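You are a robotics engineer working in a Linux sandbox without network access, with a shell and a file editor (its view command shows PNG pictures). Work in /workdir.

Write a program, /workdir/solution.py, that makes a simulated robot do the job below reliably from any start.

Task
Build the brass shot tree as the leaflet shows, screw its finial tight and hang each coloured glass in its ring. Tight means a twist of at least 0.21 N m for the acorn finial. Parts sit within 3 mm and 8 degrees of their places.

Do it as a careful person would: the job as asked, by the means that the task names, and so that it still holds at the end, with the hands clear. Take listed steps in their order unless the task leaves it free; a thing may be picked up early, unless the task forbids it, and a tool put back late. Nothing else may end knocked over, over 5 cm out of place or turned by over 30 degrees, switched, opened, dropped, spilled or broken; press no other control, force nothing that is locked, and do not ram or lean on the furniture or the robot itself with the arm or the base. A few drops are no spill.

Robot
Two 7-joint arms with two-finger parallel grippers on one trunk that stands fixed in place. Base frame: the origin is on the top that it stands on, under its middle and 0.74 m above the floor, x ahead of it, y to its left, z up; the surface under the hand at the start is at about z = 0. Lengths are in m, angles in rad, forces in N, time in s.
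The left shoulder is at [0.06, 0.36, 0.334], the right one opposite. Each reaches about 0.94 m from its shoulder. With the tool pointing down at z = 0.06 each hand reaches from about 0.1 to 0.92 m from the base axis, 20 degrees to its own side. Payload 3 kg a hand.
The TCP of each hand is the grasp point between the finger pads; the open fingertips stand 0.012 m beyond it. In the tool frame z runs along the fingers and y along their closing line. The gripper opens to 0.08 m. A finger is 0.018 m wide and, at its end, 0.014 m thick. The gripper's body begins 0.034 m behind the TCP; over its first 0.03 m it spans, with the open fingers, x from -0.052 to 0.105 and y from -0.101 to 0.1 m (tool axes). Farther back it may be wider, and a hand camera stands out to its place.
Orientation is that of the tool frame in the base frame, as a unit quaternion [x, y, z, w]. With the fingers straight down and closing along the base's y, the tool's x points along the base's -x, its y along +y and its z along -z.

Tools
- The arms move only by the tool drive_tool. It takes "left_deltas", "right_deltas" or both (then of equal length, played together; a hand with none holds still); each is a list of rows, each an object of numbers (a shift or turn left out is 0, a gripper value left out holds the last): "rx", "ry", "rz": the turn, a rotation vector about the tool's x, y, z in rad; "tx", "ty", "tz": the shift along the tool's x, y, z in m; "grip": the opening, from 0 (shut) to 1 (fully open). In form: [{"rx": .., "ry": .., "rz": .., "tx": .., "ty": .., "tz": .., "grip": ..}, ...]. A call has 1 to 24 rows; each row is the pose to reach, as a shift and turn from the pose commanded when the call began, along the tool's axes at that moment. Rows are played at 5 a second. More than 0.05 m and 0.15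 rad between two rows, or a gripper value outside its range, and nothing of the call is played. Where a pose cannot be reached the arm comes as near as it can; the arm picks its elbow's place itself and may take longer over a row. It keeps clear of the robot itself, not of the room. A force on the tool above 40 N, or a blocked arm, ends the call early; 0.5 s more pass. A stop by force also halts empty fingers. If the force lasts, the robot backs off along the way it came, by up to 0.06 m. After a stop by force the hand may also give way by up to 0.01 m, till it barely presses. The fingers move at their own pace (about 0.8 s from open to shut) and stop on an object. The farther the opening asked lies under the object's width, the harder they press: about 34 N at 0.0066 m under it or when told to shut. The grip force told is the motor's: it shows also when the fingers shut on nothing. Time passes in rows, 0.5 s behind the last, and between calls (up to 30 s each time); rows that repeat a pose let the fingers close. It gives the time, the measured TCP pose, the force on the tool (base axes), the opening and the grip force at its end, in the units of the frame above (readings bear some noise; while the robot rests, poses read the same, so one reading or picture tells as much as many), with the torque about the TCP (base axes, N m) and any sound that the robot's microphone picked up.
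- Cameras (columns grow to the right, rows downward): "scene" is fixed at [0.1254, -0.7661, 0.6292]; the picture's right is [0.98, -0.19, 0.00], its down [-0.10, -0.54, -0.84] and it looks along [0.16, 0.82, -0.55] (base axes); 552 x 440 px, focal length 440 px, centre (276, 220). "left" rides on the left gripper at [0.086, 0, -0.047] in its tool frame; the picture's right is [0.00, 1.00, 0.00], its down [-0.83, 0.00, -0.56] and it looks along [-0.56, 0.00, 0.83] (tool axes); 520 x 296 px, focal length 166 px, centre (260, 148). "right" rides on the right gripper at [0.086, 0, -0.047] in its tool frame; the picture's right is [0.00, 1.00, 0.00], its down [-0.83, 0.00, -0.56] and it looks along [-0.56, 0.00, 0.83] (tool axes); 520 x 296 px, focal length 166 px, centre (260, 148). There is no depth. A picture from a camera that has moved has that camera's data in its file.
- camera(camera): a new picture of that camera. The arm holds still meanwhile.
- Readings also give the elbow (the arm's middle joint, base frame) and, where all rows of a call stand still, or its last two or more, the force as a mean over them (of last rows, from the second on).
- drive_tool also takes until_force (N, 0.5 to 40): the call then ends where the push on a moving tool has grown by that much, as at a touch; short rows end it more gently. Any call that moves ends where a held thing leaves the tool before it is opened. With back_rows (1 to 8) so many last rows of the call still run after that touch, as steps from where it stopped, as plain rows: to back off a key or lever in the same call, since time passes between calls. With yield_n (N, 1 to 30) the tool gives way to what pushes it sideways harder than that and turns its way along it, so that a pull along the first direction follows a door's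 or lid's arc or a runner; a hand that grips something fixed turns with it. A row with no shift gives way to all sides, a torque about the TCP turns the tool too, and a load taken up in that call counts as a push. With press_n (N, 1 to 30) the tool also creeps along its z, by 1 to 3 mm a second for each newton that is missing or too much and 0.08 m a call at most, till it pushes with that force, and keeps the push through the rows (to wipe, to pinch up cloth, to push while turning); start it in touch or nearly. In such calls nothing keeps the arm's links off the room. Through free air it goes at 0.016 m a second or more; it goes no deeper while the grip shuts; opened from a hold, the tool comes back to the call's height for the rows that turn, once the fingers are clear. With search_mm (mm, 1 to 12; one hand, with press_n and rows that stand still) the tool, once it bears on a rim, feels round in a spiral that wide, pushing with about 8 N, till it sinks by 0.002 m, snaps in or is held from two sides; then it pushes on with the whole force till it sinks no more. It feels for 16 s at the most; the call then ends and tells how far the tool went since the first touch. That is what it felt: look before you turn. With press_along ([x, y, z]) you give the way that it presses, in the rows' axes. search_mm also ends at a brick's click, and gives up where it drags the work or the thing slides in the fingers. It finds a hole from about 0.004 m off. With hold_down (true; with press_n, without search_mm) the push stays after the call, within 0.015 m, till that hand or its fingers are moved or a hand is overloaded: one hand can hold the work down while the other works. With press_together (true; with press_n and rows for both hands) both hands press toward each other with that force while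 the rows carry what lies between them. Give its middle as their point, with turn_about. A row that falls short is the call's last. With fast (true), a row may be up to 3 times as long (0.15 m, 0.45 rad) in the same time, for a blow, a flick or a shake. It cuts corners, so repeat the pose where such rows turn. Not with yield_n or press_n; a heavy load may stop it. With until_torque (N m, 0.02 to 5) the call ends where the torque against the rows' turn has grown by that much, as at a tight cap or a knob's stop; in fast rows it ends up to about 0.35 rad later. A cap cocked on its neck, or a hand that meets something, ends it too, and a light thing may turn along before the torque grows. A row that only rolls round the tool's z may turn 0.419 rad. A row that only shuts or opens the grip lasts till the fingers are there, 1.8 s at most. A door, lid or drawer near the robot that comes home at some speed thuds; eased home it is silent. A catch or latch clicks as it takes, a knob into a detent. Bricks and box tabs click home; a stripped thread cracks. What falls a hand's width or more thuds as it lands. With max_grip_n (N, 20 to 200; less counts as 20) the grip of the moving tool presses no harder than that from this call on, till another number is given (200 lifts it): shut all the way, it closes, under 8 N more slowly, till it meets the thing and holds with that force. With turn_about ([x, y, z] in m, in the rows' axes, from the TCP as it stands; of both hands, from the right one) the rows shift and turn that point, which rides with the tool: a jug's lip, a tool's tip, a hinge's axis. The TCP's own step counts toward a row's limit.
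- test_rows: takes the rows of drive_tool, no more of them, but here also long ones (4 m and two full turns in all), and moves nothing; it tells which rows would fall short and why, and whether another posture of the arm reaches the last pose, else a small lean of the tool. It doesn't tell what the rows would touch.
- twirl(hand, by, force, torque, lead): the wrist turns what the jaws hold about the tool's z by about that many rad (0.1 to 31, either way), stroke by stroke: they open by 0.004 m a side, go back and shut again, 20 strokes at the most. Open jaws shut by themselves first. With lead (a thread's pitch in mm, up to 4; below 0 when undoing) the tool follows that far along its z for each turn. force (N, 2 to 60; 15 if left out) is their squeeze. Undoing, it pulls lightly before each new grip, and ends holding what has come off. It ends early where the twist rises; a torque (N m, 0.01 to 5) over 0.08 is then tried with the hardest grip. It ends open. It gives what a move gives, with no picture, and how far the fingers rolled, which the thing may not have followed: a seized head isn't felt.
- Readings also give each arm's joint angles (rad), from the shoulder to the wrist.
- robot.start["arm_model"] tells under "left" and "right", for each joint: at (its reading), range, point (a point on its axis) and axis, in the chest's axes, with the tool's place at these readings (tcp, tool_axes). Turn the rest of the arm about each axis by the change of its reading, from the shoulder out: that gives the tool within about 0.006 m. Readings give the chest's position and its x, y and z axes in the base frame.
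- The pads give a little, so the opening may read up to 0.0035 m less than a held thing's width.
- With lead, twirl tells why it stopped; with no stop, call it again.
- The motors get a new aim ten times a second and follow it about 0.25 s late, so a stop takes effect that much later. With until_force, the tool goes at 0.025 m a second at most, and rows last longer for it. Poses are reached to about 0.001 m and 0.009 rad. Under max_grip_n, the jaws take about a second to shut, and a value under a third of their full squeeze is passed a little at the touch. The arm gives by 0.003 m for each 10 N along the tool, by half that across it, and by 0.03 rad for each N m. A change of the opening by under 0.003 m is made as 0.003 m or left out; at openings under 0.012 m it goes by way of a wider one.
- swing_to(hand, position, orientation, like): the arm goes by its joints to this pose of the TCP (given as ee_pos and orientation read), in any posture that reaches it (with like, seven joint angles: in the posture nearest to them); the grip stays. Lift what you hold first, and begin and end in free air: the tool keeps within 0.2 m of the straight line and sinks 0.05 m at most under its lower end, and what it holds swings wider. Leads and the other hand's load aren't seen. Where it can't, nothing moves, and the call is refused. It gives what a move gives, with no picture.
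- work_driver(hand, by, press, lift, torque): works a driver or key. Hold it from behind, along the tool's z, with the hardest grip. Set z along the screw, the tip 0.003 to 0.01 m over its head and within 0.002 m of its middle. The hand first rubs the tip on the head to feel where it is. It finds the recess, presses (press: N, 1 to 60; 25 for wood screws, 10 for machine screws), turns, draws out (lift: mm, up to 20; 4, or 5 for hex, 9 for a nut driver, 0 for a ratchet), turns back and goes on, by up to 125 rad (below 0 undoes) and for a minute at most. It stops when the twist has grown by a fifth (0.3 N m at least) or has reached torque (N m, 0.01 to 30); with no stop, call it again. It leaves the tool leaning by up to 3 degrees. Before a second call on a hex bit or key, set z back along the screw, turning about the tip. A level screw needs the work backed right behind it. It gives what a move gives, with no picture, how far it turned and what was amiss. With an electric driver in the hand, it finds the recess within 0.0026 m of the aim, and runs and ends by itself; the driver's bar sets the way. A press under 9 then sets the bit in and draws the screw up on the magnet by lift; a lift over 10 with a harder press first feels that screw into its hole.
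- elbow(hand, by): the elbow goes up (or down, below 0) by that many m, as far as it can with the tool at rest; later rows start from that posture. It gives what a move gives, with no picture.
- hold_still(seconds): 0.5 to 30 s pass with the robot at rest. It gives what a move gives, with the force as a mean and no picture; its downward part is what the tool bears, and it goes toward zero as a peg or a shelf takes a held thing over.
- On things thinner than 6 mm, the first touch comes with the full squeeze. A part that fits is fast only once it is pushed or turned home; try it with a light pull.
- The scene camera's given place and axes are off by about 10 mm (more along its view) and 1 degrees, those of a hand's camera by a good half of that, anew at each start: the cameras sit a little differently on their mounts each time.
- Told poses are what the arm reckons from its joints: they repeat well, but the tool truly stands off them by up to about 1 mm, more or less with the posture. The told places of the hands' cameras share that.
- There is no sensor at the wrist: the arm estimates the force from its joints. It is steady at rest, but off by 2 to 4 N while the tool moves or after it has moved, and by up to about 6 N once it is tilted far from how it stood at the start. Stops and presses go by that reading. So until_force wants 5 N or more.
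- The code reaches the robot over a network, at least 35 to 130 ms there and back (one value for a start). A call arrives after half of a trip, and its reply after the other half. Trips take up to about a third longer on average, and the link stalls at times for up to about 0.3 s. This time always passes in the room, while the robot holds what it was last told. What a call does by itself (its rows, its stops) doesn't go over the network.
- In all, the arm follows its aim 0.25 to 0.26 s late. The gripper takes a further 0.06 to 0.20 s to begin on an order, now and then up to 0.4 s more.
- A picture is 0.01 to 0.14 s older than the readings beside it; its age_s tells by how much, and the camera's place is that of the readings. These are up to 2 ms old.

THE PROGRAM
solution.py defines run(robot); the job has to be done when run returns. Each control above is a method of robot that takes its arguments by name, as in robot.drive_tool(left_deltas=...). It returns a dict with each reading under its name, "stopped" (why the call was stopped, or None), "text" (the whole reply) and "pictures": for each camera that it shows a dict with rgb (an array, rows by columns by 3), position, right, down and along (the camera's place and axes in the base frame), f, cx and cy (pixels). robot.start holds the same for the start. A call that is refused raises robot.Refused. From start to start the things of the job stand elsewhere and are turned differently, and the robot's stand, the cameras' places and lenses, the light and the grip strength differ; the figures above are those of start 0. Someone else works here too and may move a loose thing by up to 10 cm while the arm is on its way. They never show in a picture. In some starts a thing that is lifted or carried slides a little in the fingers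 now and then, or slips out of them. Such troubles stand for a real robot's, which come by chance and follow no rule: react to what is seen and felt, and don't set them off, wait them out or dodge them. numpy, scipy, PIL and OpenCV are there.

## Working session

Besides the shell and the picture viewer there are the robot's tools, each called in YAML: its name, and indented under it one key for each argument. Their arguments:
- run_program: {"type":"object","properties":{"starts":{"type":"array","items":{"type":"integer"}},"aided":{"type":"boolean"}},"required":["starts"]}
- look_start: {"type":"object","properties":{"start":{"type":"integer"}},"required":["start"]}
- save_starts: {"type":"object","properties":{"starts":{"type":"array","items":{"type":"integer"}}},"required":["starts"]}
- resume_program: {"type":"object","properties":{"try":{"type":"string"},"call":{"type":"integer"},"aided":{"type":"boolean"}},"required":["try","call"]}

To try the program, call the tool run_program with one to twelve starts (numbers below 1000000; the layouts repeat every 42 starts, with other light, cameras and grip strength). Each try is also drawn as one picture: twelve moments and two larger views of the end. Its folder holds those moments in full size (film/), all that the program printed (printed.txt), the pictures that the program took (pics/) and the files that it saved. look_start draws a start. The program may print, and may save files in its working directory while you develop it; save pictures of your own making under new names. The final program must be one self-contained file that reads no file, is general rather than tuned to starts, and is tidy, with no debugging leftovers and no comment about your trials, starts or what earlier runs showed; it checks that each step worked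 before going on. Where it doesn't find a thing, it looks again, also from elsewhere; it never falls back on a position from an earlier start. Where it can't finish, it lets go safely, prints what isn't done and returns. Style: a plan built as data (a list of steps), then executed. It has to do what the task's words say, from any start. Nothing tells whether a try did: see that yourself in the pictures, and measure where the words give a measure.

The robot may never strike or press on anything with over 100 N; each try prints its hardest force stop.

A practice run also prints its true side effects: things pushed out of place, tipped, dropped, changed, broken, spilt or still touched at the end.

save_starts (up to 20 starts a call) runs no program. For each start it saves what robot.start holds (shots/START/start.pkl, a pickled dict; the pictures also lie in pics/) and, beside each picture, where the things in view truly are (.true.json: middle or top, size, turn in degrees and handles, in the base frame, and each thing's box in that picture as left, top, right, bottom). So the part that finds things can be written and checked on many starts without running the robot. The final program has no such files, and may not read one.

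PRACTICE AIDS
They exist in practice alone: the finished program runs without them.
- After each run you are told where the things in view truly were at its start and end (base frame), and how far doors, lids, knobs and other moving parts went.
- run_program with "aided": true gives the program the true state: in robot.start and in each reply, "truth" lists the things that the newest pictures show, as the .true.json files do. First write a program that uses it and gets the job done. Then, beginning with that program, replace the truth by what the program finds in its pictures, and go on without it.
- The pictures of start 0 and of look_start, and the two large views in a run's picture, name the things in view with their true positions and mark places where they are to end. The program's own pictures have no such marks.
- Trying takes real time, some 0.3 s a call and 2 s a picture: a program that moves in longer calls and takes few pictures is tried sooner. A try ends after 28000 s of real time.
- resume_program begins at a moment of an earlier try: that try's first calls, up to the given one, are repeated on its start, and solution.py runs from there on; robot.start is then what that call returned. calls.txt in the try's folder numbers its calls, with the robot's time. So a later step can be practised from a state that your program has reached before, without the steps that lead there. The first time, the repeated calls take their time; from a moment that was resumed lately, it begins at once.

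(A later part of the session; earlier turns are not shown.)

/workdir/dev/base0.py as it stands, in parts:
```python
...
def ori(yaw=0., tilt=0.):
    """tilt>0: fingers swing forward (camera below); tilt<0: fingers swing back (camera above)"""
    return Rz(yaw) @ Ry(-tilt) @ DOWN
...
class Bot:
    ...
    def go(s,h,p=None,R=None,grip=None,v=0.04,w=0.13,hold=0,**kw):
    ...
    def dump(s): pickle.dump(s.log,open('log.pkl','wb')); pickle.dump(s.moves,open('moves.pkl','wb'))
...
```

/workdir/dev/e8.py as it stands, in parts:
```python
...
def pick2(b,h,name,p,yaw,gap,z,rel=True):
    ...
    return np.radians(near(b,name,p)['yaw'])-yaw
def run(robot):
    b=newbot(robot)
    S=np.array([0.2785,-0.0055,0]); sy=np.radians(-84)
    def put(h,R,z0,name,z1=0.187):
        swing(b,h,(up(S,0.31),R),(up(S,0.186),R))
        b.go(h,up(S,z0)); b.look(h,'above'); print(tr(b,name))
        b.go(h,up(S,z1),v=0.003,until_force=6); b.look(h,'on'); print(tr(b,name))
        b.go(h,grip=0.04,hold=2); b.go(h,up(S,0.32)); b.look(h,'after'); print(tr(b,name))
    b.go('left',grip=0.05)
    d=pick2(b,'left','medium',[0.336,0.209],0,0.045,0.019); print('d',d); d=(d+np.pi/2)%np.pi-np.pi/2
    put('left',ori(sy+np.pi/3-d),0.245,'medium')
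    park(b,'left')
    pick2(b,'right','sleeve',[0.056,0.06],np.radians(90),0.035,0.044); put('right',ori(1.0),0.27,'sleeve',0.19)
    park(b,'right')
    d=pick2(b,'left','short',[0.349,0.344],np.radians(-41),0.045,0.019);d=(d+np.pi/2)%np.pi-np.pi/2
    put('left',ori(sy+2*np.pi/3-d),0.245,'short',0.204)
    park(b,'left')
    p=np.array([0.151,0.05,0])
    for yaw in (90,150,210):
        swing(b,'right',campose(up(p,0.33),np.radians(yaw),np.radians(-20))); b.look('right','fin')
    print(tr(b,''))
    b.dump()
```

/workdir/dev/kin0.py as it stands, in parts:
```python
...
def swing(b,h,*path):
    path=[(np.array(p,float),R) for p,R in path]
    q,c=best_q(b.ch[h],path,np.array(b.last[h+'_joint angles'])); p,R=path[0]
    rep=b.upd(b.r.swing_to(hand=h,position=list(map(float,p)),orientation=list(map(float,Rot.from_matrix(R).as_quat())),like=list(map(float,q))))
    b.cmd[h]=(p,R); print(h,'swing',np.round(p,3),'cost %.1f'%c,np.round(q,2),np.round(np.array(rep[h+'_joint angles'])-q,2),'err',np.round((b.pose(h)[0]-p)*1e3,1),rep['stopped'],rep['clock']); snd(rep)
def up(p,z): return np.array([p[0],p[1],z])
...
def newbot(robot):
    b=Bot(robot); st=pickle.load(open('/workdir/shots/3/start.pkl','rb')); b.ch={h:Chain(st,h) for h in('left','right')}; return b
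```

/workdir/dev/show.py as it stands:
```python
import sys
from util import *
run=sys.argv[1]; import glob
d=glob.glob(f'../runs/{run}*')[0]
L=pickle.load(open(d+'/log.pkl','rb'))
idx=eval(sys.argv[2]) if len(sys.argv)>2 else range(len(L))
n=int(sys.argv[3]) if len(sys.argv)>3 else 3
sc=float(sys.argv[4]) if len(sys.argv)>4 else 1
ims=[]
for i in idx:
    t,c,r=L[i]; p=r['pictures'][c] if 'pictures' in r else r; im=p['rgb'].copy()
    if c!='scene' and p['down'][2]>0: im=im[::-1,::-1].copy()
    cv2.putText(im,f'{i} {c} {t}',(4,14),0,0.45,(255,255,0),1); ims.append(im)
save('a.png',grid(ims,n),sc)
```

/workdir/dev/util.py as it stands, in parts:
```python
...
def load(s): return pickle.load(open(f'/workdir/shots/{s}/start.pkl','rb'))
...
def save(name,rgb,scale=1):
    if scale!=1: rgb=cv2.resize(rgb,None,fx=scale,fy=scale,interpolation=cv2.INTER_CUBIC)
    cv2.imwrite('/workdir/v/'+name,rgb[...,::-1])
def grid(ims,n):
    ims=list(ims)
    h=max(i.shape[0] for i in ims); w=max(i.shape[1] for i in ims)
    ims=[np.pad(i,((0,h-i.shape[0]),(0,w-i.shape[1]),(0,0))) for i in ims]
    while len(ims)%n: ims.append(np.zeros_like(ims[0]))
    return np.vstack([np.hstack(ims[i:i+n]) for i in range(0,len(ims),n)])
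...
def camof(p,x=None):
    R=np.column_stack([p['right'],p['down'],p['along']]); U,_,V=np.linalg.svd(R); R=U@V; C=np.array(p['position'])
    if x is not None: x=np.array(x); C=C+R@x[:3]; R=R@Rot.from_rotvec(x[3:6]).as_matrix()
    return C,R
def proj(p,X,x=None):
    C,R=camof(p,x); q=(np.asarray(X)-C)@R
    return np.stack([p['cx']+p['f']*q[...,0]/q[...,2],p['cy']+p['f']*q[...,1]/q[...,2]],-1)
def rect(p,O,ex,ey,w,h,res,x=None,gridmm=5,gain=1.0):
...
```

resume_program:
  try: "011_start3"
  call: 54
  aided: true

```text
start 3: the program crashed; ended at 94 s after 21 calls; force stops 0; side effects: none; picture: runs/012_start3/film.png
truly, at the start (base frame, m): tree stand middle [0.279, -0.005, 0.108], turned -84.0 degrees; long tree arm middle [0.379, 0.133, 0.009], turned -2.0 degrees; spacer sleeve middle [0.056, 0.06, 0.023], turned 155.0 degrees; green shooter glass middle [0.453, 0.02, 0.029], turned -34.0 degrees; green shooter glass middle [0.459, -0.157, 0.029], turned 46.0 degrees; medium tree arm middle [0.335, 0.205, 0.009], turned 0.0 degrees; spacer sleeve middle [0.363, -0.126, 0.023], turned -109.0 degrees; orange shooter glass middle [0.377, -0.305, 0.029], turned -46.0 degrees; orange shooter glass middle [0.321, -0.186, 0.029], turned -157.0 degrees; short tree arm middle [0.349, 0.344, 0.009], turned 139.0 degrees; blue shooter glass middle [0.46, -0.262, 0.029], turned 106.0 degrees; blue shooter glass middle [0.111, -0.136, 0.029], turned 131.0 degrees; acorn finial middle [0.151, 0.05, 0.012], turned 57.0 degrees; shot tree leaflet middle [0.624, -0.16, 0.133], turned -90.0 degrees; absinthe glass middle [0.37, 0.545, 0.053], turned -90.0 degrees; red dasher bottle middle [0.415, -0.425, 0.05], turned -90.0 degrees
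truly, at the end (base frame, m): tree stand middle [0.279, -0.005, 0.108], turned -84.0 degrees; long tree arm middle [0.279, -0.005, 0.067], turned 96.0 degrees; spacer sleeve middle [0.056, 0.06, 0.023], turned 155.0 degrees; green shooter glass middle [0.453, 0.02, 0.029], turned -34.0 degrees; green shooter glass middle [0.459, -0.157, 0.029], turned 46.0 degrees; medium tree arm middle [0.417, 0.184, 0.009], turned -1.0 degrees; spacer sleeve middle [0.278, -0.005, 0.099], turned -75.0 degrees; orange shooter glass middle [0.377, -0.305, 0.029], turned -46.0 degrees; orange shooter glass middle [0.321, -0.186, 0.029], turned -157.0 degrees; short tree arm middle [0.349, 0.344, 0.009], turned 139.0 degrees; blue shooter glass middle [0.46, -0.262, 0.029], turned 106.0 degrees; blue shooter glass middle [0.111, -0.136, 0.029], turned 131.0 degrees; acorn finial middle [0.151, 0.05, 0.012], turned 57.0 degrees; mist pump middle [0.31, -0.435, 0.057], turned -90.0 degrees; absinthe glass middle [0.37, 0.545, 0.053], turned -90.0 degrees; small rye bottle middle [0.44, -0.515, 0.07], turned -90.0 degrees
.1
left go [0.336 0.209 0.31 ] err mm [-0.1  0.3 -0.1] deg [ 0.11 -0.23  0.11] F [-0.6, -0.2, -0.1] gap 0.0 14.7 stop None t 82.3
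d -0.017453292519943295
left swing [ 0.278 -0.006  0.31 ] cost 0.9 [ 0.66 -0.36  0.36  2.49  0.15  1.    0.51] [ 0.   -0.   -0.    0.   -0.    0.    0.01] err [-0.4 -0.1  0.2] None 85.2
left go [ 0.2785 -0.0055  0.245 ] err mm [ 0.  -0.2 -0.1] deg [ 0.09 -0.14 -0.18] F [-0.3, 0.0, 0.4] gap 0.0 14.1 stop None t 86.2
[([0.417, 0.184, 0.009], -1.0, 0)]
left go [ 0.2785 -0.0055  0.187 ] err mm [-0.4 -0.2 41.5] deg [ 0.09 -0.14 -0.18] F [0.5, 0.6, 2.6] gap 0.0 14.5 stop stopped in row 8 (left hand): the force on the tool changed by as much t 88.4
   >> ["stopped in row 8 (left hand): the force on the tool changed by as much as was asked; the commanded pose now lies on the row's line, as far along as the tool got"]
[([0.417, 0.184, 0.009], -1.0, 0)]
left go [ 0.2781 -0.0057  0.2285] err mm [-0.1  0.  -0.1] deg [0. 0. 0.] F [0.6, 0.4, 1.8] gap 0.0402 0.0 stop None t 90.1
left go [ 0.2785 -0.0055  0.32  ] err mm [ 0.   0.7 -0.1] deg [-0.11  0.02 -0.  ] F [-0.1, -0.2, -0.3] gap 0.0402 0.1 stop None t 91.3
[([0.417, 0.184, 0.009], -1.0, 0)]
left swing [0.35 0.55 0.38] cost 0.4 [-0.35 -0.68 -0.19  2.57 -0.13  1.25 -0.46] [ 0.01 -0.   -0.    0.   -0.   -0.    0.  ] err [-0.3  0.1  0.3] None 94.0
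Traceback (most recent call last):
  File "solution.py", line 135, in run
    pick2(b,'right','sleeve',[0.056,0.06],np.radians(90),0.035,0.044); put('right',ori(1.0),0.27,'sleeve',0.19)
    ~~~~~^^^^^^^^^^^^^^^^^^^^^^^^^^^^^^^^^^^^^^^^^^^^^^^^^^^^^^^^^^^^
  File "solution.py", line 116, in pick2
    swing(b,h,(up(p,0.3),R),(up(p,z),R))
    ~~~~~^^^^^^^^^^^^^^^^^^^^^^^^^^^^^^^
  File "solution.py", line 101, in swing
    rep=b.upd(b.r.swing_to(hand=h,position=list(map(float,p)),orientation=list(map(float,Rot.from_matrix(R).as_quat())),like=list(map(float,q))))
              ~~~~~~~~~~~~^^^^^^^^^^^^^^^^^^^^^^^^^^^^^^^^^^^^^^^^^^^^^^^^^^^^^^^^^^^^^^^^^^^^^^^^^^^^^^^^^^^^^^^^^^^^^^^^^^^^^^^^^^^^^^^^^^^^^^
Refused: it found no way there; nothing moved
```

```bash
cd /workdir/runs/012_start3; cut -c1-200 printed.txt | head -14; cut -c1-100 calls.txt | tail -22
```

```text
left go [0.3502 0.5499 0.3803] err mm [0. 0. 0.] deg [0. 0. 0.] F [-0.9, -0.7, -0.2] gap 0.0499 0.0 stop None t 72.3
left swing [0.336 0.209 0.3  ] cost 8.0 [-0.53 -1.18  0.91  2.74  0.83  1.44 -0.22] [ 0.05  0.05 -0.03  0.01 -0.04 -0.05  0.04] err [-0.3  0.3 -0.4] None 74.9
left go [0.336 0.209 0.12 ] err mm [-0.4  0.1  0.3] deg [0.23 0.   0.11] F [0.9, 0.3, 1.2] gap 0.0449 0.1 stop None t 76.5
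left go [0.336 0.209 0.09 ] err mm [-0.6 -0.2  0.4] deg [ 0.11 -0.11  0.11] F [-0.2, 0.4, 1.2] gap 0.0449 0.0 stop None t 77.4
left go [0.336 0.209 0.019] err mm [-0.1 -0.1  0. ] deg [ 0.11 -0.11  0.11] F [1.0, 0.6, 1.2] gap 0.0449 0.0 stop None t 78.5
left go [0.336 0.209 0.019] err mm [-0.2 -0.1  0.1] deg [ 0.11 -0.11  0.11] F [1.0, 0.6, 0.7] gap 0.0 14.7 stop None t 80.1
left go [0.336 0.209 0.31 ] err mm [-0.1  0.3 -0.1] deg [ 0.11 -0.23  0.11] F [-0.6, -0.2, -0.1] gap 0.0 14.7 stop None t 82.3
d -0.017453292519943295
left swing [ 0.278 -0.006  0.31 ] cost 0.9 [ 0.66 -0.36  0.36  2.49  0.15  1.    0.51] [ 0.   -0.   -0.    0.   -0.    0.    0.01] err [-0.4 -0.1  0.2] None 85.2
left go [ 0.2785 -0.0055  0.245 ] err mm [ 0.  -0.2 -0.1] deg [ 0.09 -0.14 -0.18] F [-0.3, 0.0, 0.4] gap 0.0 14.1 stop None t 86.2
[([0.417, 0.184, 0.009], -1.0, 0)]
left go [ 0.2785 -0.0055  0.187 ] err mm [-0.4 -0.2 41.5] deg [ 0.09 -0.14 -0.18] F [0.5, 0.6, 2.6] gap 0.0 14.5 stop stopped in row 8 (left hand): the force on the tool changed by as much t 88.4
   >> ["stopped in row 8 (left hand): the force on the tool changed by as much as was asked; the commanded pose now lies on the row's line, as far along as the tool got"]
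[([0.417, 0.184, 0.009], -1.0, 0)]
53 68.6 s camera
54 71.1 s swing_to
55 72.3 s drive_tool
56 74.9 s swing_to
57 76.5 s drive_tool
58 76.6 s camera
59 77.4 s drive_tool
60 77.5 s camera
61 78.5 s drive_tool
62 80.1 s drive_tool
63 80.2 s camera
64 82.3 s drive_tool
65 82.4 s camera
66 85.2 s swing_to
67 86.2 s drive_tool
68 86.2 s camera
69 88.4 s drive_tool
70 88.5 s camera
71 90.1 s drive_tool
72 91.3 s drive_tool
73 91.4 s camera
74 94.0 s swing_to
```

```bash
cd /workdir/dev; python3 -c "
from util import *
ims=[load(s)['pictures']['scene']['rgb'] for s in (3,7,10,11,25,34)]
save('a.png',grid(ims,3))
"
```

```text
(no output)
```

View /workdir/v/a.png

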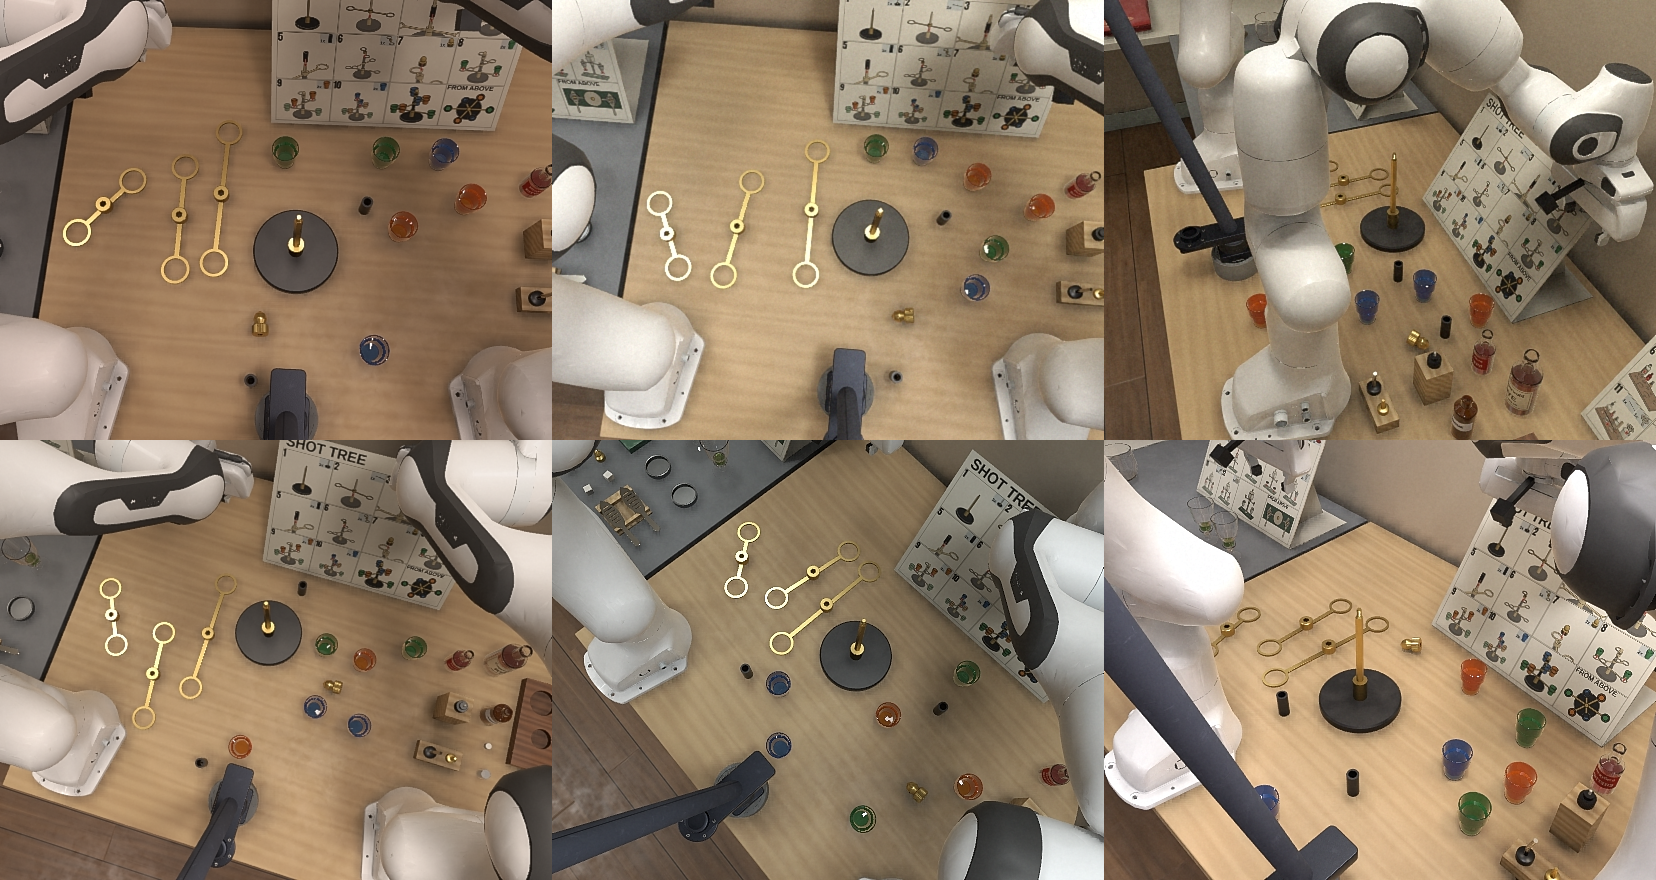

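```bash
cd /workdir/dev; python3 - <<'EOF'
s=open('e8.py').read()
s=s.replace("[0.336,0.209],0","[0.417,0.184],0")
s=s.replace("    pick2(b,'right','sleeve'","    swing(b,'right',([0.3,-0.1,0.36],ori(1.0)))\n    pick2(b,'right','sleeve'")
s=s.replace("def run(robot):\n    b=newbot(robot)\n","def run(robot):\n    b=newbot(robot)\n    try: main(b)\n    finally: b.dump()\ndef main(b):\n")
open('e8.py','w').write(s)
EOF
cat base0.py kin0.py e8.py > ../solution.py
```

```text
(no output)
```

resume_program:
  try: "012_start3"
  call: 74
  aided: true

```text
start 3: the program crashed; ended at 121 s after 22 calls; force stops 0; side effects: none; picture: runs/013_start3/film.png
truly, at the start (base frame, m): tree stand middle [0.279, -0.005, 0.108], turned -84.0 degrees; long tree arm middle [0.379, 0.133, 0.009], turned -2.0 degrees; spacer sleeve middle [0.056, 0.06, 0.023], turned 155.0 degrees; green shooter glass middle [0.453, 0.02, 0.029], turned -34.0 degrees; green shooter glass middle [0.459, -0.157, 0.029], turned 46.0 degrees; medium tree arm middle [0.335, 0.205, 0.009], turned 0.0 degrees; spacer sleeve middle [0.363, -0.126, 0.023], turned -109.0 degrees; orange shooter glass middle [0.377, -0.305, 0.029], turned -46.0 degrees; orange shooter glass middle [0.321, -0.186, 0.029], turned -157.0 degrees; short tree arm middle [0.349, 0.344, 0.009], turned 139.0 degrees; blue shooter glass middle [0.46, -0.262, 0.029], turned 106.0 degrees; blue shooter glass middle [0.111, -0.136, 0.029], turned 131.0 degrees; acorn finial middle [0.151, 0.05, 0.012], turned 57.0 degrees; shot tree leaflet middle [0.624, -0.16, 0.133], turned -90.0 degrees; absinthe glass middle [0.37, 0.545, 0.053], turned -90.0 degrees; red dasher bottle middle [0.415, -0.425,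 0.05], turned -90.0 degrees
truly, at the end (base frame, m): tree stand middle [0.279, -0.005, 0.108], turned -84.0 degrees; long tree arm middle [0.279, -0.005, 0.067], turned 96.0 degrees; spacer sleeve middle [0.056, 0.06, 0.023], turned 155.0 degrees; green shooter glass middle [0.453, 0.02, 0.029], turned -34.0 degrees; green shooter glass middle [0.459, -0.157, 0.029], turned 46.0 degrees; medium tree arm middle [0.279, -0.005, 0.131], turned -21.0 degrees; spacer sleeve middle [0.278, -0.005, 0.099], turned -74.0 degrees; orange shooter glass middle [0.377, -0.305, 0.029], turned -46.0 degrees; orange shooter glass middle [0.321, -0.186, 0.029], turned -157.0 degrees; short tree arm middle [0.349, 0.344, 0.009], turned 139.0 degrees; blue shooter glass middle [0.46, -0.262, 0.029], turned 106.0 degrees; blue shooter glass middle [0.111, -0.136, 0.029], turned 131.0 degrees; acorn finial middle [0.151, 0.05, 0.012], turned 57.0 degrees; absinthe glass middle [0.37, 0.545, 0.053], turned -90.0 degrees; absinthe glass middle [0.37, 0.645, 0.053], turned -90.0 degrees; pewter saucer middle [0.26, 0.545, 0.007], turned -90.0 degrees
o [0.417 0.184 0.31 ] err mm [-0.5  0.3 -0.6] deg [ 0.11 -0.11  0.11] F [-0.4, -0.3, -1.7] gap 0.0277 26.9 stop None t 104.3
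d -0.017453292519943295
left swing [ 0.278 -0.006  0.31 ] cost 0.6 [ 0.82 -0.35  0.21  2.49  0.08  0.99  0.57] [-0.02 -0.    0.02 -0.    0.01  0.   -0.  ] err [-0.1  0.1  0. ] None 106.8
left go [ 0.2785 -0.0055  0.245 ] err mm [0.6 0.3 0.1] deg [ 0.11 -0.02  0.16] F [0.1, -0.2, -0.9] gap 0.0277 27.1 stop None t 108.6
[([0.279, -0.005, 0.233], -27.0, 0)]
left go [ 0.2785 -0.0055  0.187 ] err mm [0.4 0.3 0.4] deg [ 0.11 -0.02  0.27] F [4.0, -0.5, -1.2] gap 0.0277 27.1 stop None t 113.2
[([0.279, -0.005, 0.175], -27.0, 0)]
left go [ 0.2785 -0.0055  0.187 ] err mm [-0.3  0.  -0.5] deg [ 0.09 -0.14 -0.07] F [1.0, -0.7, -0.5] gap 0.0398 0.0 stop None t 114.7
left go [ 0.2785 -0.0055  0.32  ] err mm [0.4 0.6 0.3] deg [ 0.09 -0.14 -0.07] F [0.7, 0.1, -1.2] gap 0.0398 0.1 stop None t 116.1
[([0.279, -0.005, 0.131], -21.0, 0)]
left swing [0.35 0.55 0.38] cost 0.4 [-0.35 -0.68 -0.19  2.57 -0.13  1.25 -0.46] [ 0.01  0.   -0.01 -0.   -0.   -0.   -0.  ] err [ 0.1  0.3 -0.1] None 118.9
right swing [ 0.3  -0.1   0.36] cost 0.3 [ 0.6  -0.65  0.2   2.6   0.13  1.19 -0.29] [-0. -0.  0. -0. -0. -0.  0.] err [-0.3  0.4  0.3] None 121.2
Traceback (most recent call last):
  File "solution.py", line 125, in run
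    try: main(b)
         ~~~~^^^
  File "solution.py", line 139, in main
    pick2(b,'right','sleeve',[0.056,0.06],np.radians(90),0.035,0.044); put('right',ori(1.0),0.27,'sleeve',0.19)
    ~~~~~^^^^^^^^^^^^^^^^^^^^^^^^^^^^^^^^^^^^^^^^^^^^^^^^^^^^^^^^^^^^
  File "solution.py", line 116, in pick2
    swing(b,h,(up(p,0.3),R),(up(p,z),R))
    ~~~~~^^^^^^^^^^^^^^^^^^^^^^^^^^^^^^^
  File "solution.py", line 101, in swing
    rep=b.upd(b.r.swing_to(hand=h,position=list(map(float,p)),orientation=list(map(float,Rot.from_matrix(R).as_quat())),like=list(map(float,q))))
              ~~~~~~~~~~~~^^^^^^^^^^^^^^^^^^^^^^^^^^^^^^^^^^^^^^^^^^^^^^^^^^^^^^^^^^^^^^^^^^^^^^^^^^^^^^^^^^^^^^^^^^^^^^^^^^^^^^^^^^^^^^^^^^^^^^
Refused: it found no way there; nothing moved
```

```bash
cd /workdir/dev; cat > e9.py <<'EOF'
def test(b,h,*poses):
    pc,Rc=b.cmd[h]; rows=[]
    for pk,Rk in poses:
        t=Rc.T@(np.array(pk)-pc); r=Rot.from_matrix(Rc.T@Rk).as_rotvec()
        rows.append(dict(zip(('tx','ty','tz','rx','ry','rz'),map(float,[*t,*r]))))
    return b.r.test_rows(**{h+'_deltas':rows})['text']
def run(robot):
    b=newbot(robot)
    for yaw in (90,0,45):
      for z in (0.3,0.2,0.1,0.044):
        R=ori(np.radians(yaw))
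        t=time.time()
        print(yaw,z,test(b,'right',([0.3,0.06,z],R),([0.2,0.06,z],R),([0.15,0.06,z],R),([0.1,0.06,z],R),([0.056,0.06,z],R),([0.0,0.06,z],R)),round(time.time()-t,1))
EOF
cat base0.py kin0.py e9.py > ../solution.py; tail -3 ../runs/013_start3/calls.txt
```

```text
93 116.2 s camera
94 118.9 s swing_to
95 121.2 s swing_to
```

resume_program:
  try: "013_start3"
  call: 95
  aided: true

```text
start 3: the program ran to its end; ended at 122 s after 12 calls; force stops 0; side effects: none; picture: runs/014_start3/film.png
truly, at the start (base frame, m): tree stand middle [0.279, -0.005, 0.108], turned -84.0 degrees; long tree arm middle [0.379, 0.133, 0.009], turned -2.0 degrees; spacer sleeve middle [0.056, 0.06, 0.023], turned 155.0 degrees; green shooter glass middle [0.453, 0.02, 0.029], turned -34.0 degrees; green shooter glass middle [0.459, -0.157, 0.029], turned 46.0 degrees; medium tree arm middle [0.335, 0.205, 0.009], turned 0.0 degrees; spacer sleeve middle [0.363, -0.126, 0.023], turned -109.0 degrees; orange shooter glass middle [0.377, -0.305, 0.029], turned -46.0 degrees; orange shooter glass middle [0.321, -0.186, 0.029], turned -157.0 degrees; short tree arm middle [0.349, 0.344, 0.009], turned 139.0 degrees; blue shooter glass middle [0.46, -0.262, 0.029], turned 106.0 degrees; blue shooter glass middle [0.111, -0.136, 0.029], turned 131.0 degrees; acorn finial middle [0.151, 0.05, 0.012], turned 57.0 degrees; shot tree leaflet middle [0.624, -0.16, 0.133], turned -90.0 degrees; absinthe glass middle [0.37, 0.545, 0.053], turned -90.0 degrees; red dasher bottle middle [0.415, -0.425, 0.05], turned -90.0 degrees
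truly, at the end (base frame, m): tree stand middle [0.279, -0.005, 0.108], turned -84.0 degrees; long tree arm middle [0.279, -0.005, 0.067], turned 96.0 degrees; spacer sleeve middle [0.056, 0.06, 0.023], turned 155.0 degrees; green shooter glass middle [0.453, 0.02, 0.029], turned -34.0 degrees; green shooter glass middle [0.459, -0.157, 0.029], turned 46.0 degrees; medium tree arm middle [0.279, -0.005, 0.131], turned -24.0 degrees; spacer sleeve middle [0.278, -0.005, 0.099], turned -75.0 degrees; orange shooter glass middle [0.377, -0.305, 0.029], turned -46.0 degrees; orange shooter glass middle [0.321, -0.186, 0.029], turned -157.0 degrees; short tree arm middle [0.349, 0.344, 0.009], turned 139.0 degrees; blue shooter glass middle [0.46, -0.262, 0.029], turned 106.0 degrees; blue shooter glass middle [0.111, -0.136, 0.029], turned 131.0 degrees; acorn finial middle [0.151, 0.05, 0.012], turned 57.0 degrees; absinthe glass middle [0.37, 0.545, 0.053], turned -90.0 degrees; absinthe glass middle [0.37, 0.645, 0.053], turned -90.0 degrees; pewter saucer middle [0.26, 0.545, 0.007], turned -90.0 degrees
90 0.3 every row is in reach 0.3
90 0.2 every row is in reach 0.3
90 0.1 right hand would fall short: row 6 (row 6: the arm would meet the robot's body; short by 0.019 m and 0.0 rad; no clear posture reaches the last pose from here; it does with the tool turned by [-0.367, 0.367, 0.0] rad about the base axes) 0.3
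90 0.044 right hand would fall short: row 6 (row 6: the arm would meet the robot's body; short by 0.049 m and 0.0 rad; no clear posture reaches the last pose from here) 0.4
0 0.3 every row is in reach 0.3
0 0.2 right hand would fall short: row 6 (row 6: the arm would meet the robot's body; short by 0.007 m and 0.0 rad; no clear posture reaches the last pose from here; it does with the tool turned by [0.0, 0.262, 0.0] rad about the base axes) 0.3
0 0.1 right hand would fall short: row 6 (row 6: the arm would meet the robot's body; short by 0.03 m and 0.0 rad; no clear posture reaches the last pose from here) 0.3
0 0.044 right hand would fall short: row 5, 6 (row 5: the arm would meet the robot's body; short by 0.019 m and 0.0 rad; no clear posture reaches the last pose from here) 0.3
45 0.3 right hand would fall short: row 6 (row 6: the arm would meet the robot's body; short by 0.046 m and 0.0 rad; no clear posture reaches the last pose from here; it does with the tool turned by [-0.367, 0.367, 0.0] rad about the base axes) 0.3
45 0.2 right hand would fall short: row 5, 6 (row 5: the arm would meet the robot's body; short by 0.01 m and 0.0 rad; no clear posture reaches the last pose from here; it does with the tool turned by [-0.524, 0.0, 0.0] rad about the base axes) 0.3
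45 0.1 right hand would fall short: row 5, 6 (row 5: the arm would meet the robot's body; short by 0.037 m and 0.0 rad; no clear posture reaches the last pose from here; it does with the tool turned by [-0.367, -0.367, 0.0] rad about the base axes) 0.3
45 0.044 right hand would fall short: row 4, 5, 6 (row 4: the arm would meet the robot's body; short by 0.008 m and 0.0 rad; no clear posture reaches the last pose from here) 0.4
```

```bash
cd /workdir/dev; python3 -c "
from util import *
ims=[]
for s in range(44):
    p=load(s)['pictures']['scene']; C,R=camof(p)
    q=proj(p,[0,0,0.1])
    print(s,np.round(C,2),round(p['f']),np.round(q))
" | awk '{printf \"%s | \", $0} NR%2==0{print \"\"}' 2>/dev/null || python3 -c "
from util import *
for s in range(44):
    p=load(s)['pictures']['scene']; C,R=camof(p)
    q=proj(p,[0,0,0.1])
    print(s,np.round(C,2),round(p['f']),np.round(q),end=' | ')
"
```

```text
0 [ 0.13 -0.77  0.63] 440 [145. 243.] | 1 [0.05 0.77 0.8 ] 512 [459. 219.] | 2 [0.13 0.14 1.07] 454 [356. 345.] | 3 [0.03 0.01 1.02] 580 [282. 404.] | 4 [-0.09  0.01  0.88] 270 [283. 324.] | 5 [-0.07  0.14  1.05] 470 [348. 328.] | 6 [-0.12 -0.33  0.74] 532 [174. 450.] | 7 [0.06 0.03 1.05] 540 [293. 384.] | 8 [ 0.13 -0.74  0.66] 569 [ 11. 286.] | 9 [-0.01 -0.    1.1 ] 586 [276. 363.] | 10 [-0.04 -0.98  0.92] 604 [120. 234.] | 11 [ 0.11 -0.05  1.02] 462 [232. 367.] | 12 [-0.14 -0.94  0.81] 604 [108. 283.] | 13 [-0.06  0.08  1.41] 604 [314. 385.] | 14 [0.09 0.04 1.09] 427 [295. 314.] | 15 [0.11 0.08 0.99] 534 [328. 421.] | 16 [0.04 0.74 0.77] 442 [446. 207.] | 17 [0.03 0.08 1.03] 445 [317. 342.] | 18 [ 0.12 -0.02  1.03] 532 [245. 403.] | 19 [ 0.07 -0.17  1.03] 397 [196. 345.] | 20 [-0.19 -0.2   0.79] 436 [271. 408.] | 21 [ 0.19 -0.8   0.41] 539 [-13. 262.] | 22 [0.08 0.17 1.13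] 478 [365. 301.] | 23 [ 0.07 -0.05  1.06] 522 [227. 408.] | 24 [0.01 0.02 1.08] 496 [286. 324.] | 25 [ 0.08 -0.12  1.03] 511 [197. 355.] | 26 [ 0.1  -0.61  0.71] 604 [-29. 328.] | 27 [-0.05  0.05  1.48] 604 [295. 345.] | 28 [0.03 0.02 1.02] 423 [283. 391.] | 29 [ 0.24 -0.62  0.63] 468 [ 57. 278.] | 30 [0.06 0.72 0.76] 451 [438. 230.] | 31 [0.1 0.1 1.1] 530 [308. 401.] | 32 [-0.   -0.84  1.08] 604 [ 84. 286.] | 33 [-0.03  0.76  0.7 ] 558 [519. 259.] | 34 [-0.16 -0.28  0.78] 574 [207. 451.] | 35 [ 0.14 -0.1   1.03] 502 [197. 369.] | 36 [-0.12 -0.08  1.02] 440 [253. 328.] | 37 [ 0.19 -0.73  0.63] 516 [ 35. 255.] | 38 [ 0.14 -0.1   1.01] 459 [188. 343.] | 39 [-0.1  -0.35  0.72] 529 [170. 424.] | 40 [0.09 0.8  0.63] 458 [506. 234.] | 41 [0.   0.71 0.71] 472 [460. 236.] | 42 [ 0.12 -0.67  0.77] 583 [ 56. 257.] | 43 [ 0.11 -0.71  0.76] 604 [-89. 253.] | Exception ignored on flushing sys.stdout:
BrokenPipeError: [Errno 32] Broken pipe
```

```bash
cd /workdir/dev; python3 -c "
from util import *
ims=[]
for s in (1,16,30,41,12,0):
    p=load(s)['pictures']['scene']; 
    ims.append(rect(p,[0,0,0],[1,0,0],[0,0,1],(-0.25,0.15),(-0.03,0.5),0.001,gridmm=50,gain=1.5))
for s in (4,14,22,24,36,17):
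    p=load(s)['pictures']['scene']; 
    ims.append(rect(p,[0,0,0.1],[1,0,0],[0,1,0],(-0.25,0.15),(-0.12,0.12),0.001,gridmm=50,gain=1.5))
save('a.png',np.vstack([grid(ims[:6],3),grid(ims[6:],3)]))
"
```

```text
(no output)
```

View /workdir/v/a.png

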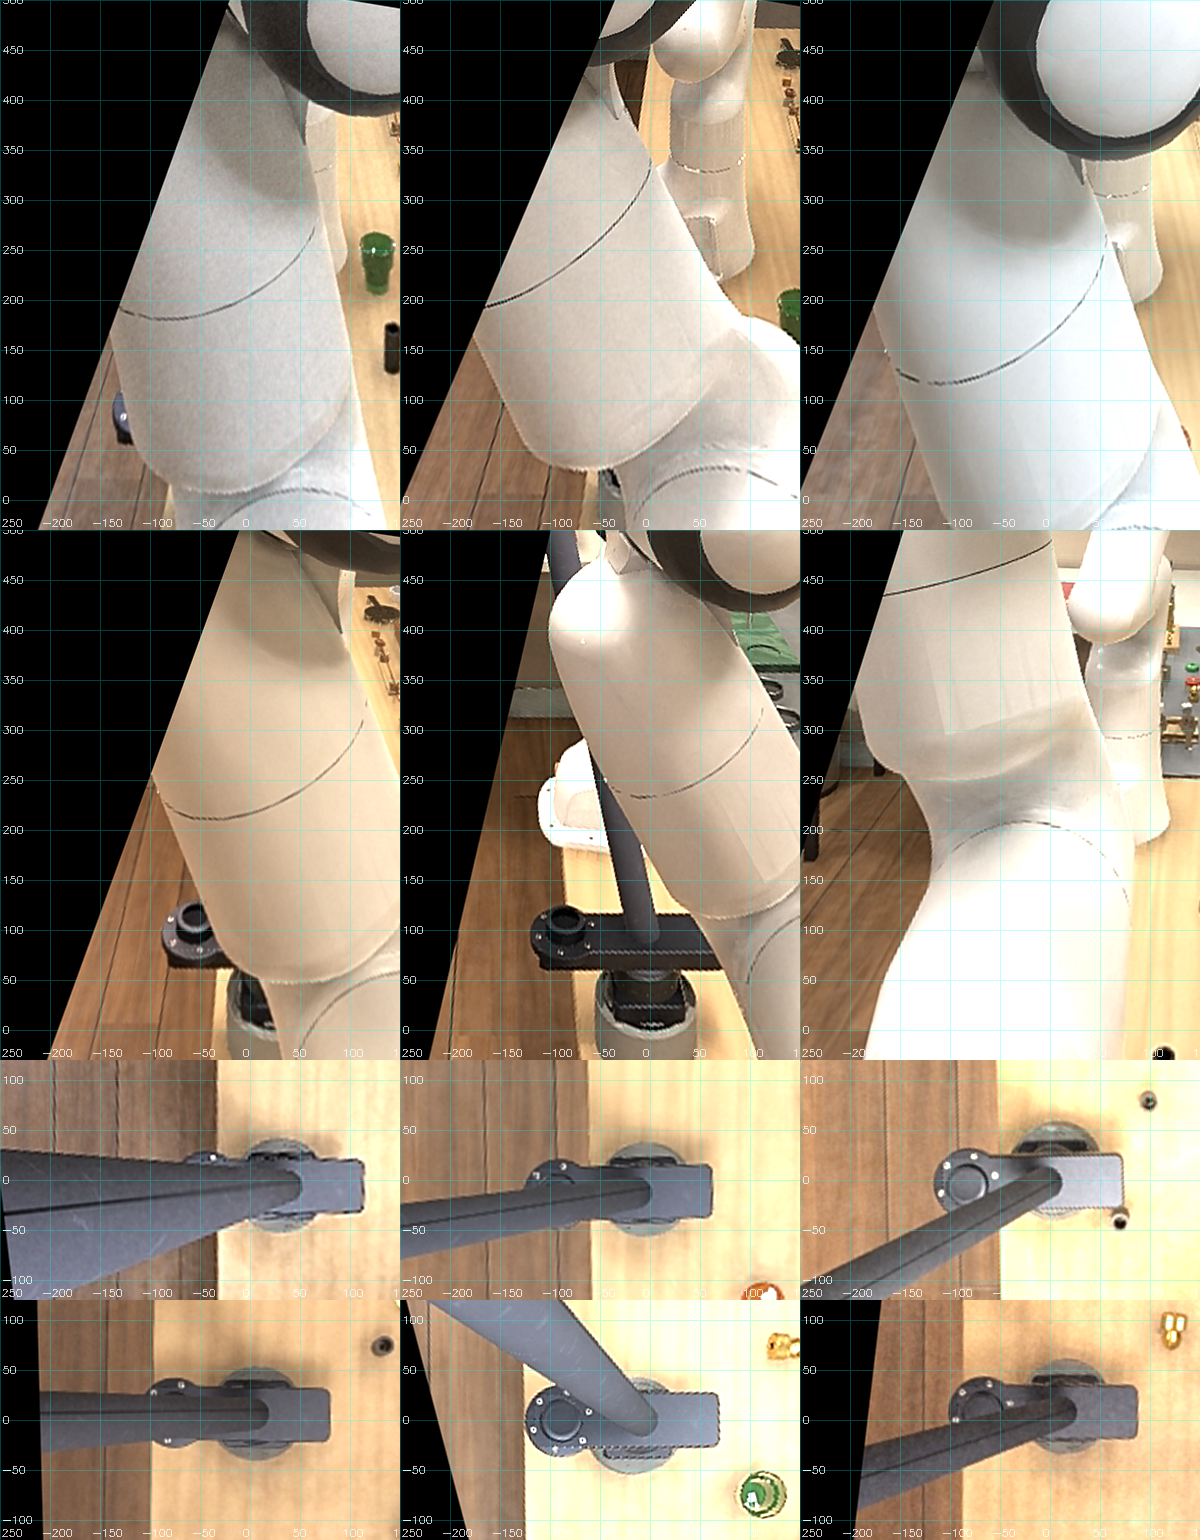

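```bash
cd /workdir/dev; python3 - <<'EOF'
s=open('e8.py').read()
a=s.index("    b.go('left',grip=0.05)"); c=s.index("    pick2(b,'right','sleeve'")
s=s[:a]+s[c:]
s=s.replace("    swing(b,h,(up(p,0.3),R),(up(p,z),R))\n","    if rel: swing(b,h,(up(p,0.3),R),(up(p,z),R))\n    else: b.go(h,up(p,0.3),R)\n")
s=s.replace("0.035,0.044); put","0.035,0.044,False); b.go('right',[0.2,0,0.33]); put")
open('e8.py','w').write(s)
EOF
cat base0.py kin0.py e8.py > ../solution.py
```

```text
(no output)
```

resume_program:
  try: "013_start3"
  call: 95
  aided: true

```text
start 3: the program crashed; ended at 174 s after 42 calls; force stops 0; side effects: none; picture: runs/015_start3/film.png
truly, at the start (base frame, m): tree stand middle [0.279, -0.005, 0.108], turned -84.0 degrees; long tree arm middle [0.379, 0.133, 0.009], turned -2.0 degrees; spacer sleeve middle [0.056, 0.06, 0.023], turned 155.0 degrees; green shooter glass middle [0.453, 0.02, 0.029], turned -34.0 degrees; green shooter glass middle [0.459, -0.157, 0.029], turned 46.0 degrees; medium tree arm middle [0.335, 0.205, 0.009], turned 0.0 degrees; spacer sleeve middle [0.363, -0.126, 0.023], turned -109.0 degrees; orange shooter glass middle [0.377, -0.305, 0.029], turned -46.0 degrees; orange shooter glass middle [0.321, -0.186, 0.029], turned -157.0 degrees; short tree arm middle [0.349, 0.344, 0.009], turned 139.0 degrees; blue shooter glass middle [0.46, -0.262, 0.029], turned 106.0 degrees; blue shooter glass middle [0.111, -0.136, 0.029], turned 131.0 degrees; acorn finial middle [0.151, 0.05, 0.012], turned 57.0 degrees; shot tree leaflet middle [0.624, -0.16, 0.133], turned -90.0 degrees; absinthe glass middle [0.37, 0.545, 0.053], turned -90.0 degrees; red dasher bottle middle [0.415, -0.425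, 0.05], turned -90.0 degrees
truly, at the end (base frame, m): tree stand middle [0.279, -0.005, 0.108], turned -84.0 degrees; long tree arm middle [0.279, -0.005, 0.067], turned 96.0 degrees; spacer sleeve middle [0.056, 0.06, 0.023], turned 155.0 degrees; green shooter glass middle [0.453, 0.02, 0.029], turned -34.0 degrees; green shooter glass middle [0.459, -0.157, 0.029], turned 46.0 degrees; medium tree arm middle [0.279, -0.005, 0.131], turned -24.0 degrees; spacer sleeve middle [0.278, -0.005, 0.099], turned -75.0 degrees; orange shooter glass middle [0.377, -0.305, 0.029], turned -46.0 degrees; orange shooter glass middle [0.321, -0.186, 0.029], turned -157.0 degrees; short tree arm middle [0.349, 0.344, 0.009], turned 139.0 degrees; blue shooter glass middle [0.46, -0.262, 0.029], turned 106.0 degrees; acorn finial middle [0.151, 0.05, 0.012], turned 57.0 degrees; absinthe glass middle [0.37, 0.545, 0.053], turned -90.0 degrees; absinthe glass middle [0.37, 0.645, 0.053], turned -90.0 degrees; pewter saucer middle [0.26, 0.545, 0.007], turned -90.0 degrees; fountain leaflet middle [0.583, 0.68, 0.133], turned -90.0 degrees
 deg [0.15 0.07 0.25] F [0.4, 1.3, -0.9] gap 0.0 19.7 stop None t 157.4
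left swing [ 0.278 -0.006  0.31 ] cost 1.4 [ 0.9  -0.34  0.13  2.5   0.05  0.99  1.62] [-0.    0.    0.01 -0.   -0.    0.   -0.  ] err [-0.6 -0.6  0. ] None 160.7
left go [ 0.2785 -0.0055  0.245 ] err mm [-0.1 -0.5 -0.2] deg [ 0.14 -0.07  0.22] F [-1.4, -0.6, 1.2] gap 0.0 19.8 stop None t 161.7
[([0.349, 0.344, 0.009], 139.0, 0)]
left go [ 0.2785 -0.0055  0.204 ] err mm [ 0.2  0.  24.4] deg [ 0.04 -0.11  0.22] F [-1.4, -0.2, 1.3] gap 0.0 19.0 stop stopped in row 8 (left hand): the force on the tool changed by as much t 163.9
   >> ["stopped in row 8 (left hand): the force on the tool changed by as much as was asked; the commanded pose now lies on the row's line, as far along as the tool got"]
[([0.349, 0.344, 0.009], 139.0, 0)]
left go [ 0.2787 -0.0055  0.2284] err mm [0. 0. 0.] deg [0. 0. 0.] F [-1.4, 0.1, 1.2] gap 0.0402 0.1 stop None t 165.6
left go [ 0.2785 -0.0055  0.32  ] err mm [-0.2  0.3  0.1] deg [0. 0. 0.] F [-0.7, 0.8, -0.4] gap 0.0402 0.1 stop None t 166.8
[([0.349, 0.344, 0.009], 139.0, 0)]
left swing [0.35 0.55 0.38] cost 0.8 [-0.32 -0.69 -0.22  2.57 -0.15  1.25 -0.44] [ 0. -0. -0.  0. -0. -0.  0.] err [-0.2  0.2  0. ] None 170.5
right swing [0.151 0.115 0.256] cost 0.8 [ 1.05  0.1   0.36  2.11 -0.09  1.29 -0.11] [-0.09  0.01  0.09 -0.   -0.01  0.    0.01] err [-0.6  0.2 -0.2] None 173.7
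Traceback (most recent call last):
  File "solution.py", line 126, in run
    try: main(b)
         ~~~~^^^
  File "solution.py", line 142, in main
    swing(b,'right',campose(up(p,0.33),np.radians(yaw),np.radians(-20))); b.look('right','fin')
    ~~~~~^^^^^^^^^^^^^^^^^^^^^^^^^^^^^^^^^^^^^^^^^^^^^^^^^^^^^^^^^^^^^^^
  File "solution.py", line 101, in swing
    rep=b.upd(b.r.swing_to(hand=h,position=list(map(float,p)),orientation=list(map(float,Rot.from_matrix(R).as_quat())),like=list(map(float,q))))
              ~~~~~~~~~~~~^^^^^^^^^^^^^^^^^^^^^^^^^^^^^^^^^^^^^^^^^^^^^^^^^^^^^^^^^^^^^^^^^^^^^^^^^^^^^^^^^^^^^^^^^^^^^^^^^^^^^^^^^^^^^^^^^^^^^^
Refused: it found no way there; nothing moved
```

```bash
cd /workdir/runs/015_start3; cut -c1-200 printed.txt | head -34; cut -c1-100 calls.txt | tail -42 | tr '\n' ';'; cd ../../dev; python3 show.py 015 "range(0,12)" 3
```

```text
right go [0.056 0.06  0.3  ] err mm [-0.6 -0.3  0.7] deg [0.4  0.24 0.08] F [0.6, -1.8, 0.7] gap 0.0402 0.0 stop None t 124.4
right go [0.056 0.06  0.12 ] err mm [-0.2  0.8 36.8] deg [ 0.32  0.16 -0.16] F [-0.8, -2.4, 1.5] gap 0.0351 0.0 stop None t 127.3
   >> ["right hand out of reach, approached as far as the arm can: row 5 (row 5: the arm would meet the robot's body; short by 0.036 m and 0.0 rad)"]
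right go [0.056 0.06  0.09 ] err mm [-0.2  0.9 66.8] deg [0.08 0.08 0.  ] F [-0.8, -2.4, 1.6] gap 0.0351 0.0 stop None t 128.2
   >> ["right hand out of reach, approached as far as the arm can: row 1 (row 1: the arm would meet the robot's body; short by 0.033 m and 0.0 rad)"]
right go [0.056 0.06  0.044] err mm [ -0.2   0.9 112.8] deg [0. 0. 0.] F [-0.8, -2.3, 1.7] gap 0.0351 0.2 stop None t 129.2
   >> ["right hand out of reach, approached as far as the arm can: row 1 (row 1: the arm would meet the robot's body; short by 0.038 m and 0.0 rad)"]
right go [0.0558 0.0609 0.1568] err mm [0. 0. 0.] deg [0. 0. 0.] F [-0.9, -2.3, 1.7] gap 0.0 20.8 stop None t 130.5
right go [0.056 0.06  0.31 ] err mm [-1.3 -0.6  0.3] deg [ 0.16 -0.16  0.16] F [0.7, -0.3, -0.2] gap 0.0 20.8 stop None t 132.0
right go [0.2  0.   0.33] err mm [-0.4  0.3  0.4] deg [0.08 0.08 0.16] F [0.2, -0.8, 0.8] gap 0.0 21.1 stop None t 133.5
right swing [ 0.278 -0.006  0.31 ] cost 0.8 [ 0.93 -0.37  0.08  2.52  0.04  0.99 -0.01] [-0.02 -0.    0.02 -0.    0.01  0.   -0.  ] err [-0.3  0.7 -0.4] None 136.4
right go [ 0.2785 -0.0055  0.27  ] err mm [ 0.4 -0.2  0.4] deg [-0.05 -0.16 -0.17] F [0.8, -1.0, 0.7] gap 0.0 21.2 stop None t 137.2
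[([0.056, 0.06, 0.023], 155.0, 0), ([0.278, -0.005, 0.099], -75.0, 0)]
right go [ 0.2785 -0.0055  0.19  ] err mm [ 0.3  0.3 38.2] deg [-0.1  -0.05 -0.07] F [0.5, -1.2, 2.0] gap 0.0 21.2 stop stopped in row 16 (right hand): the force on the tool changed by as mu t 141.1
   >> ["stopped in row 16 (right hand): the force on the tool changed by as much as was asked; the commanded pose now lies on the row's line, as far along as the tool got"]
[([0.056, 0.06, 0.023], 155.0, 0), ([0.278, -0.005, 0.099], -75.0, 0)]
right go [ 0.2788 -0.0052  0.2282] err mm [ 0.   0.  -0.1] deg [0. 0. 0.] F [0.7, -1.5, 1.2] gap 0.0402 0.1 stop None t 142.8
right go [ 0.2785 -0.0055  0.32  ] err mm [-0.6 -0.7  0.7] deg [ 0.16 -0.05 -0.1 ] F [-0.2, -0.8, -1.1] gap 0.0402 0.1 stop None t 144.1
[([0.056, 0.06, 0.023], 155.0, 0), ([0.278, -0.005, 0.099], -75.0, 0)]
right swing [ 0.35 -0.5   0.38] cost 0.4 [-0.27 -0.77 -0.15  2.62 -0.11  1.28 -0.35] [ 0.01 -0.   -0.01 -0.    0.    0.    0.  ] err [ 0.  -0.1  0.3] None 146.9
left swing [0.349 0.344 0.3  ] cost 10.7 [ 0.92 -1.14 -0.78  2.82 -0.71  1.38 -0.03] [-0.05  0.04  0.04  0.    0.04 -0.04 -0.04] err [ 0.2 -0.5  0.1] None 149.8
left go [0.349 0.344 0.12 ] err mm [0.4 0.3 0.9] deg [0.19 0.17 0.04] F [-0.5, -0.7, -0.4] gap 0.0449 0.1 stop None t 151.7
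left go [0.349 0.344 0.09 ] err mm [ 0.5 -0.4  0.6] deg [0.04 0.11 0.04] F [-0.5, 0.6, -0.4] gap 0.0449 0.0 stop None t 152.6
left go [0.349 0.344 0.019] err mm [ 0.3  0.2 52.2] deg [-0.04 -0.11 -0.11] F [-0.9, 0.5, 0.4] gap 0.0449 0.2 stop None t 153.6
   >> ['left hand out of reach, approached as far as the arm can: row 1 (row 1: joint 4 at its end (1 is at the shoulder); short by 0.016 m and 0.0 rad)']
left go [0.3493 0.3442 0.0712] err mm [ 0.1 -0.1  0. ] deg [0. 0. 0.] F [-0.8, 0.3, 0.3] gap 0.0 19.9 stop None t 155.0
left go [0.349 0.344 0.31 ] err mm [-0.5  0.1  0. ] deg [0.15 0.07 0.25] F [0.4, 1.3, -0.9] gap 0.0 19.7 stop None t 157.4
left swing [ 0.278 -0.006  0.31 ] cost 1.4 [ 0.9  -0.34  0.13  2.5   0.05  0.99  1.62] [-0.    0.    0.01 -0.   -0.    0.   -0.  ] err [-0.6 -0.6  0. ] None 160.7
left go [ 0.2785 -0.0055  0.245 ] err mm [-0.1 -0.5 -0.2] deg [ 0.14 -0.07  0.22] F [-1.4, -0.6, 1.2] gap 0.0 19.8 stop None t 161.7
[([0.349, 0.344, 0.009], 139.0, 0)]
left go [ 0.2785 -0.0055  0.204 ] err mm [ 0.2  0.  24.4] deg [ 0.04 -0.11  0.22] F [-1.4, -0.2, 1.3] gap 0.0 19.0 stop stopped in row 8 (left hand): the force on the tool changed by as much t 163.9
   >> ["stopped in row 8 (left hand): the force on the tool changed by as much as was asked; the commanded pose now lies on the row's line, as far along as the tool got"]
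[([0.349, 0.344, 0.009], 139.0, 0)]
left go [ 0.2787 -0.0055  0.2284] err mm [0. 0. 0.] deg [0. 0. 0.] F [-1.4, 0.1, 1.2] gap 0.0402 0.1 stop None t 165.6
95 121.2 s swing_to;96 124.4 s drive_tool;97 127.3 s drive_tool;98 127.4 s camera;99 128.2 s drive_tool;100 128.3 s camera;101 129.2 s drive_tool;102 130.5 s drive_tool;103 130.6 s camera;104 132.0 s drive_tool;105 132.1 s camera;106 133.5 s drive_tool;107 136.4 s swing_to;108 137.2 s drive_tool;109 137.3 s camera;110 141.1 s drive_tool;111 141.2 s camera;112 142.8 s drive_tool;113 144.1 s drive_tool;114 144.2 s camera;115 146.9 s swing_to;116 149.8 s swing_to;117 151.7 s drive_tool;118 151.8 s camera;119 152.6 s drive_tool;120 152.7 s camera;121 153.6 s drive_tool;122 155.0 s drive_tool;123 155.1 s camera;124 157.4 s drive_tool;125 157.4 s camera;126 160.7 s swing_to;127 161.7 s drive_tool;128 161.8 s camera;129 163.9 s drive_tool;130 164.0 s camera;131 165.6 s drive_tool;132 166.8 s drive_tool;133 166.9 s camera;134 170.5 s swing_to;135 173.7 s swing_to;136 173.8 s camera;
```

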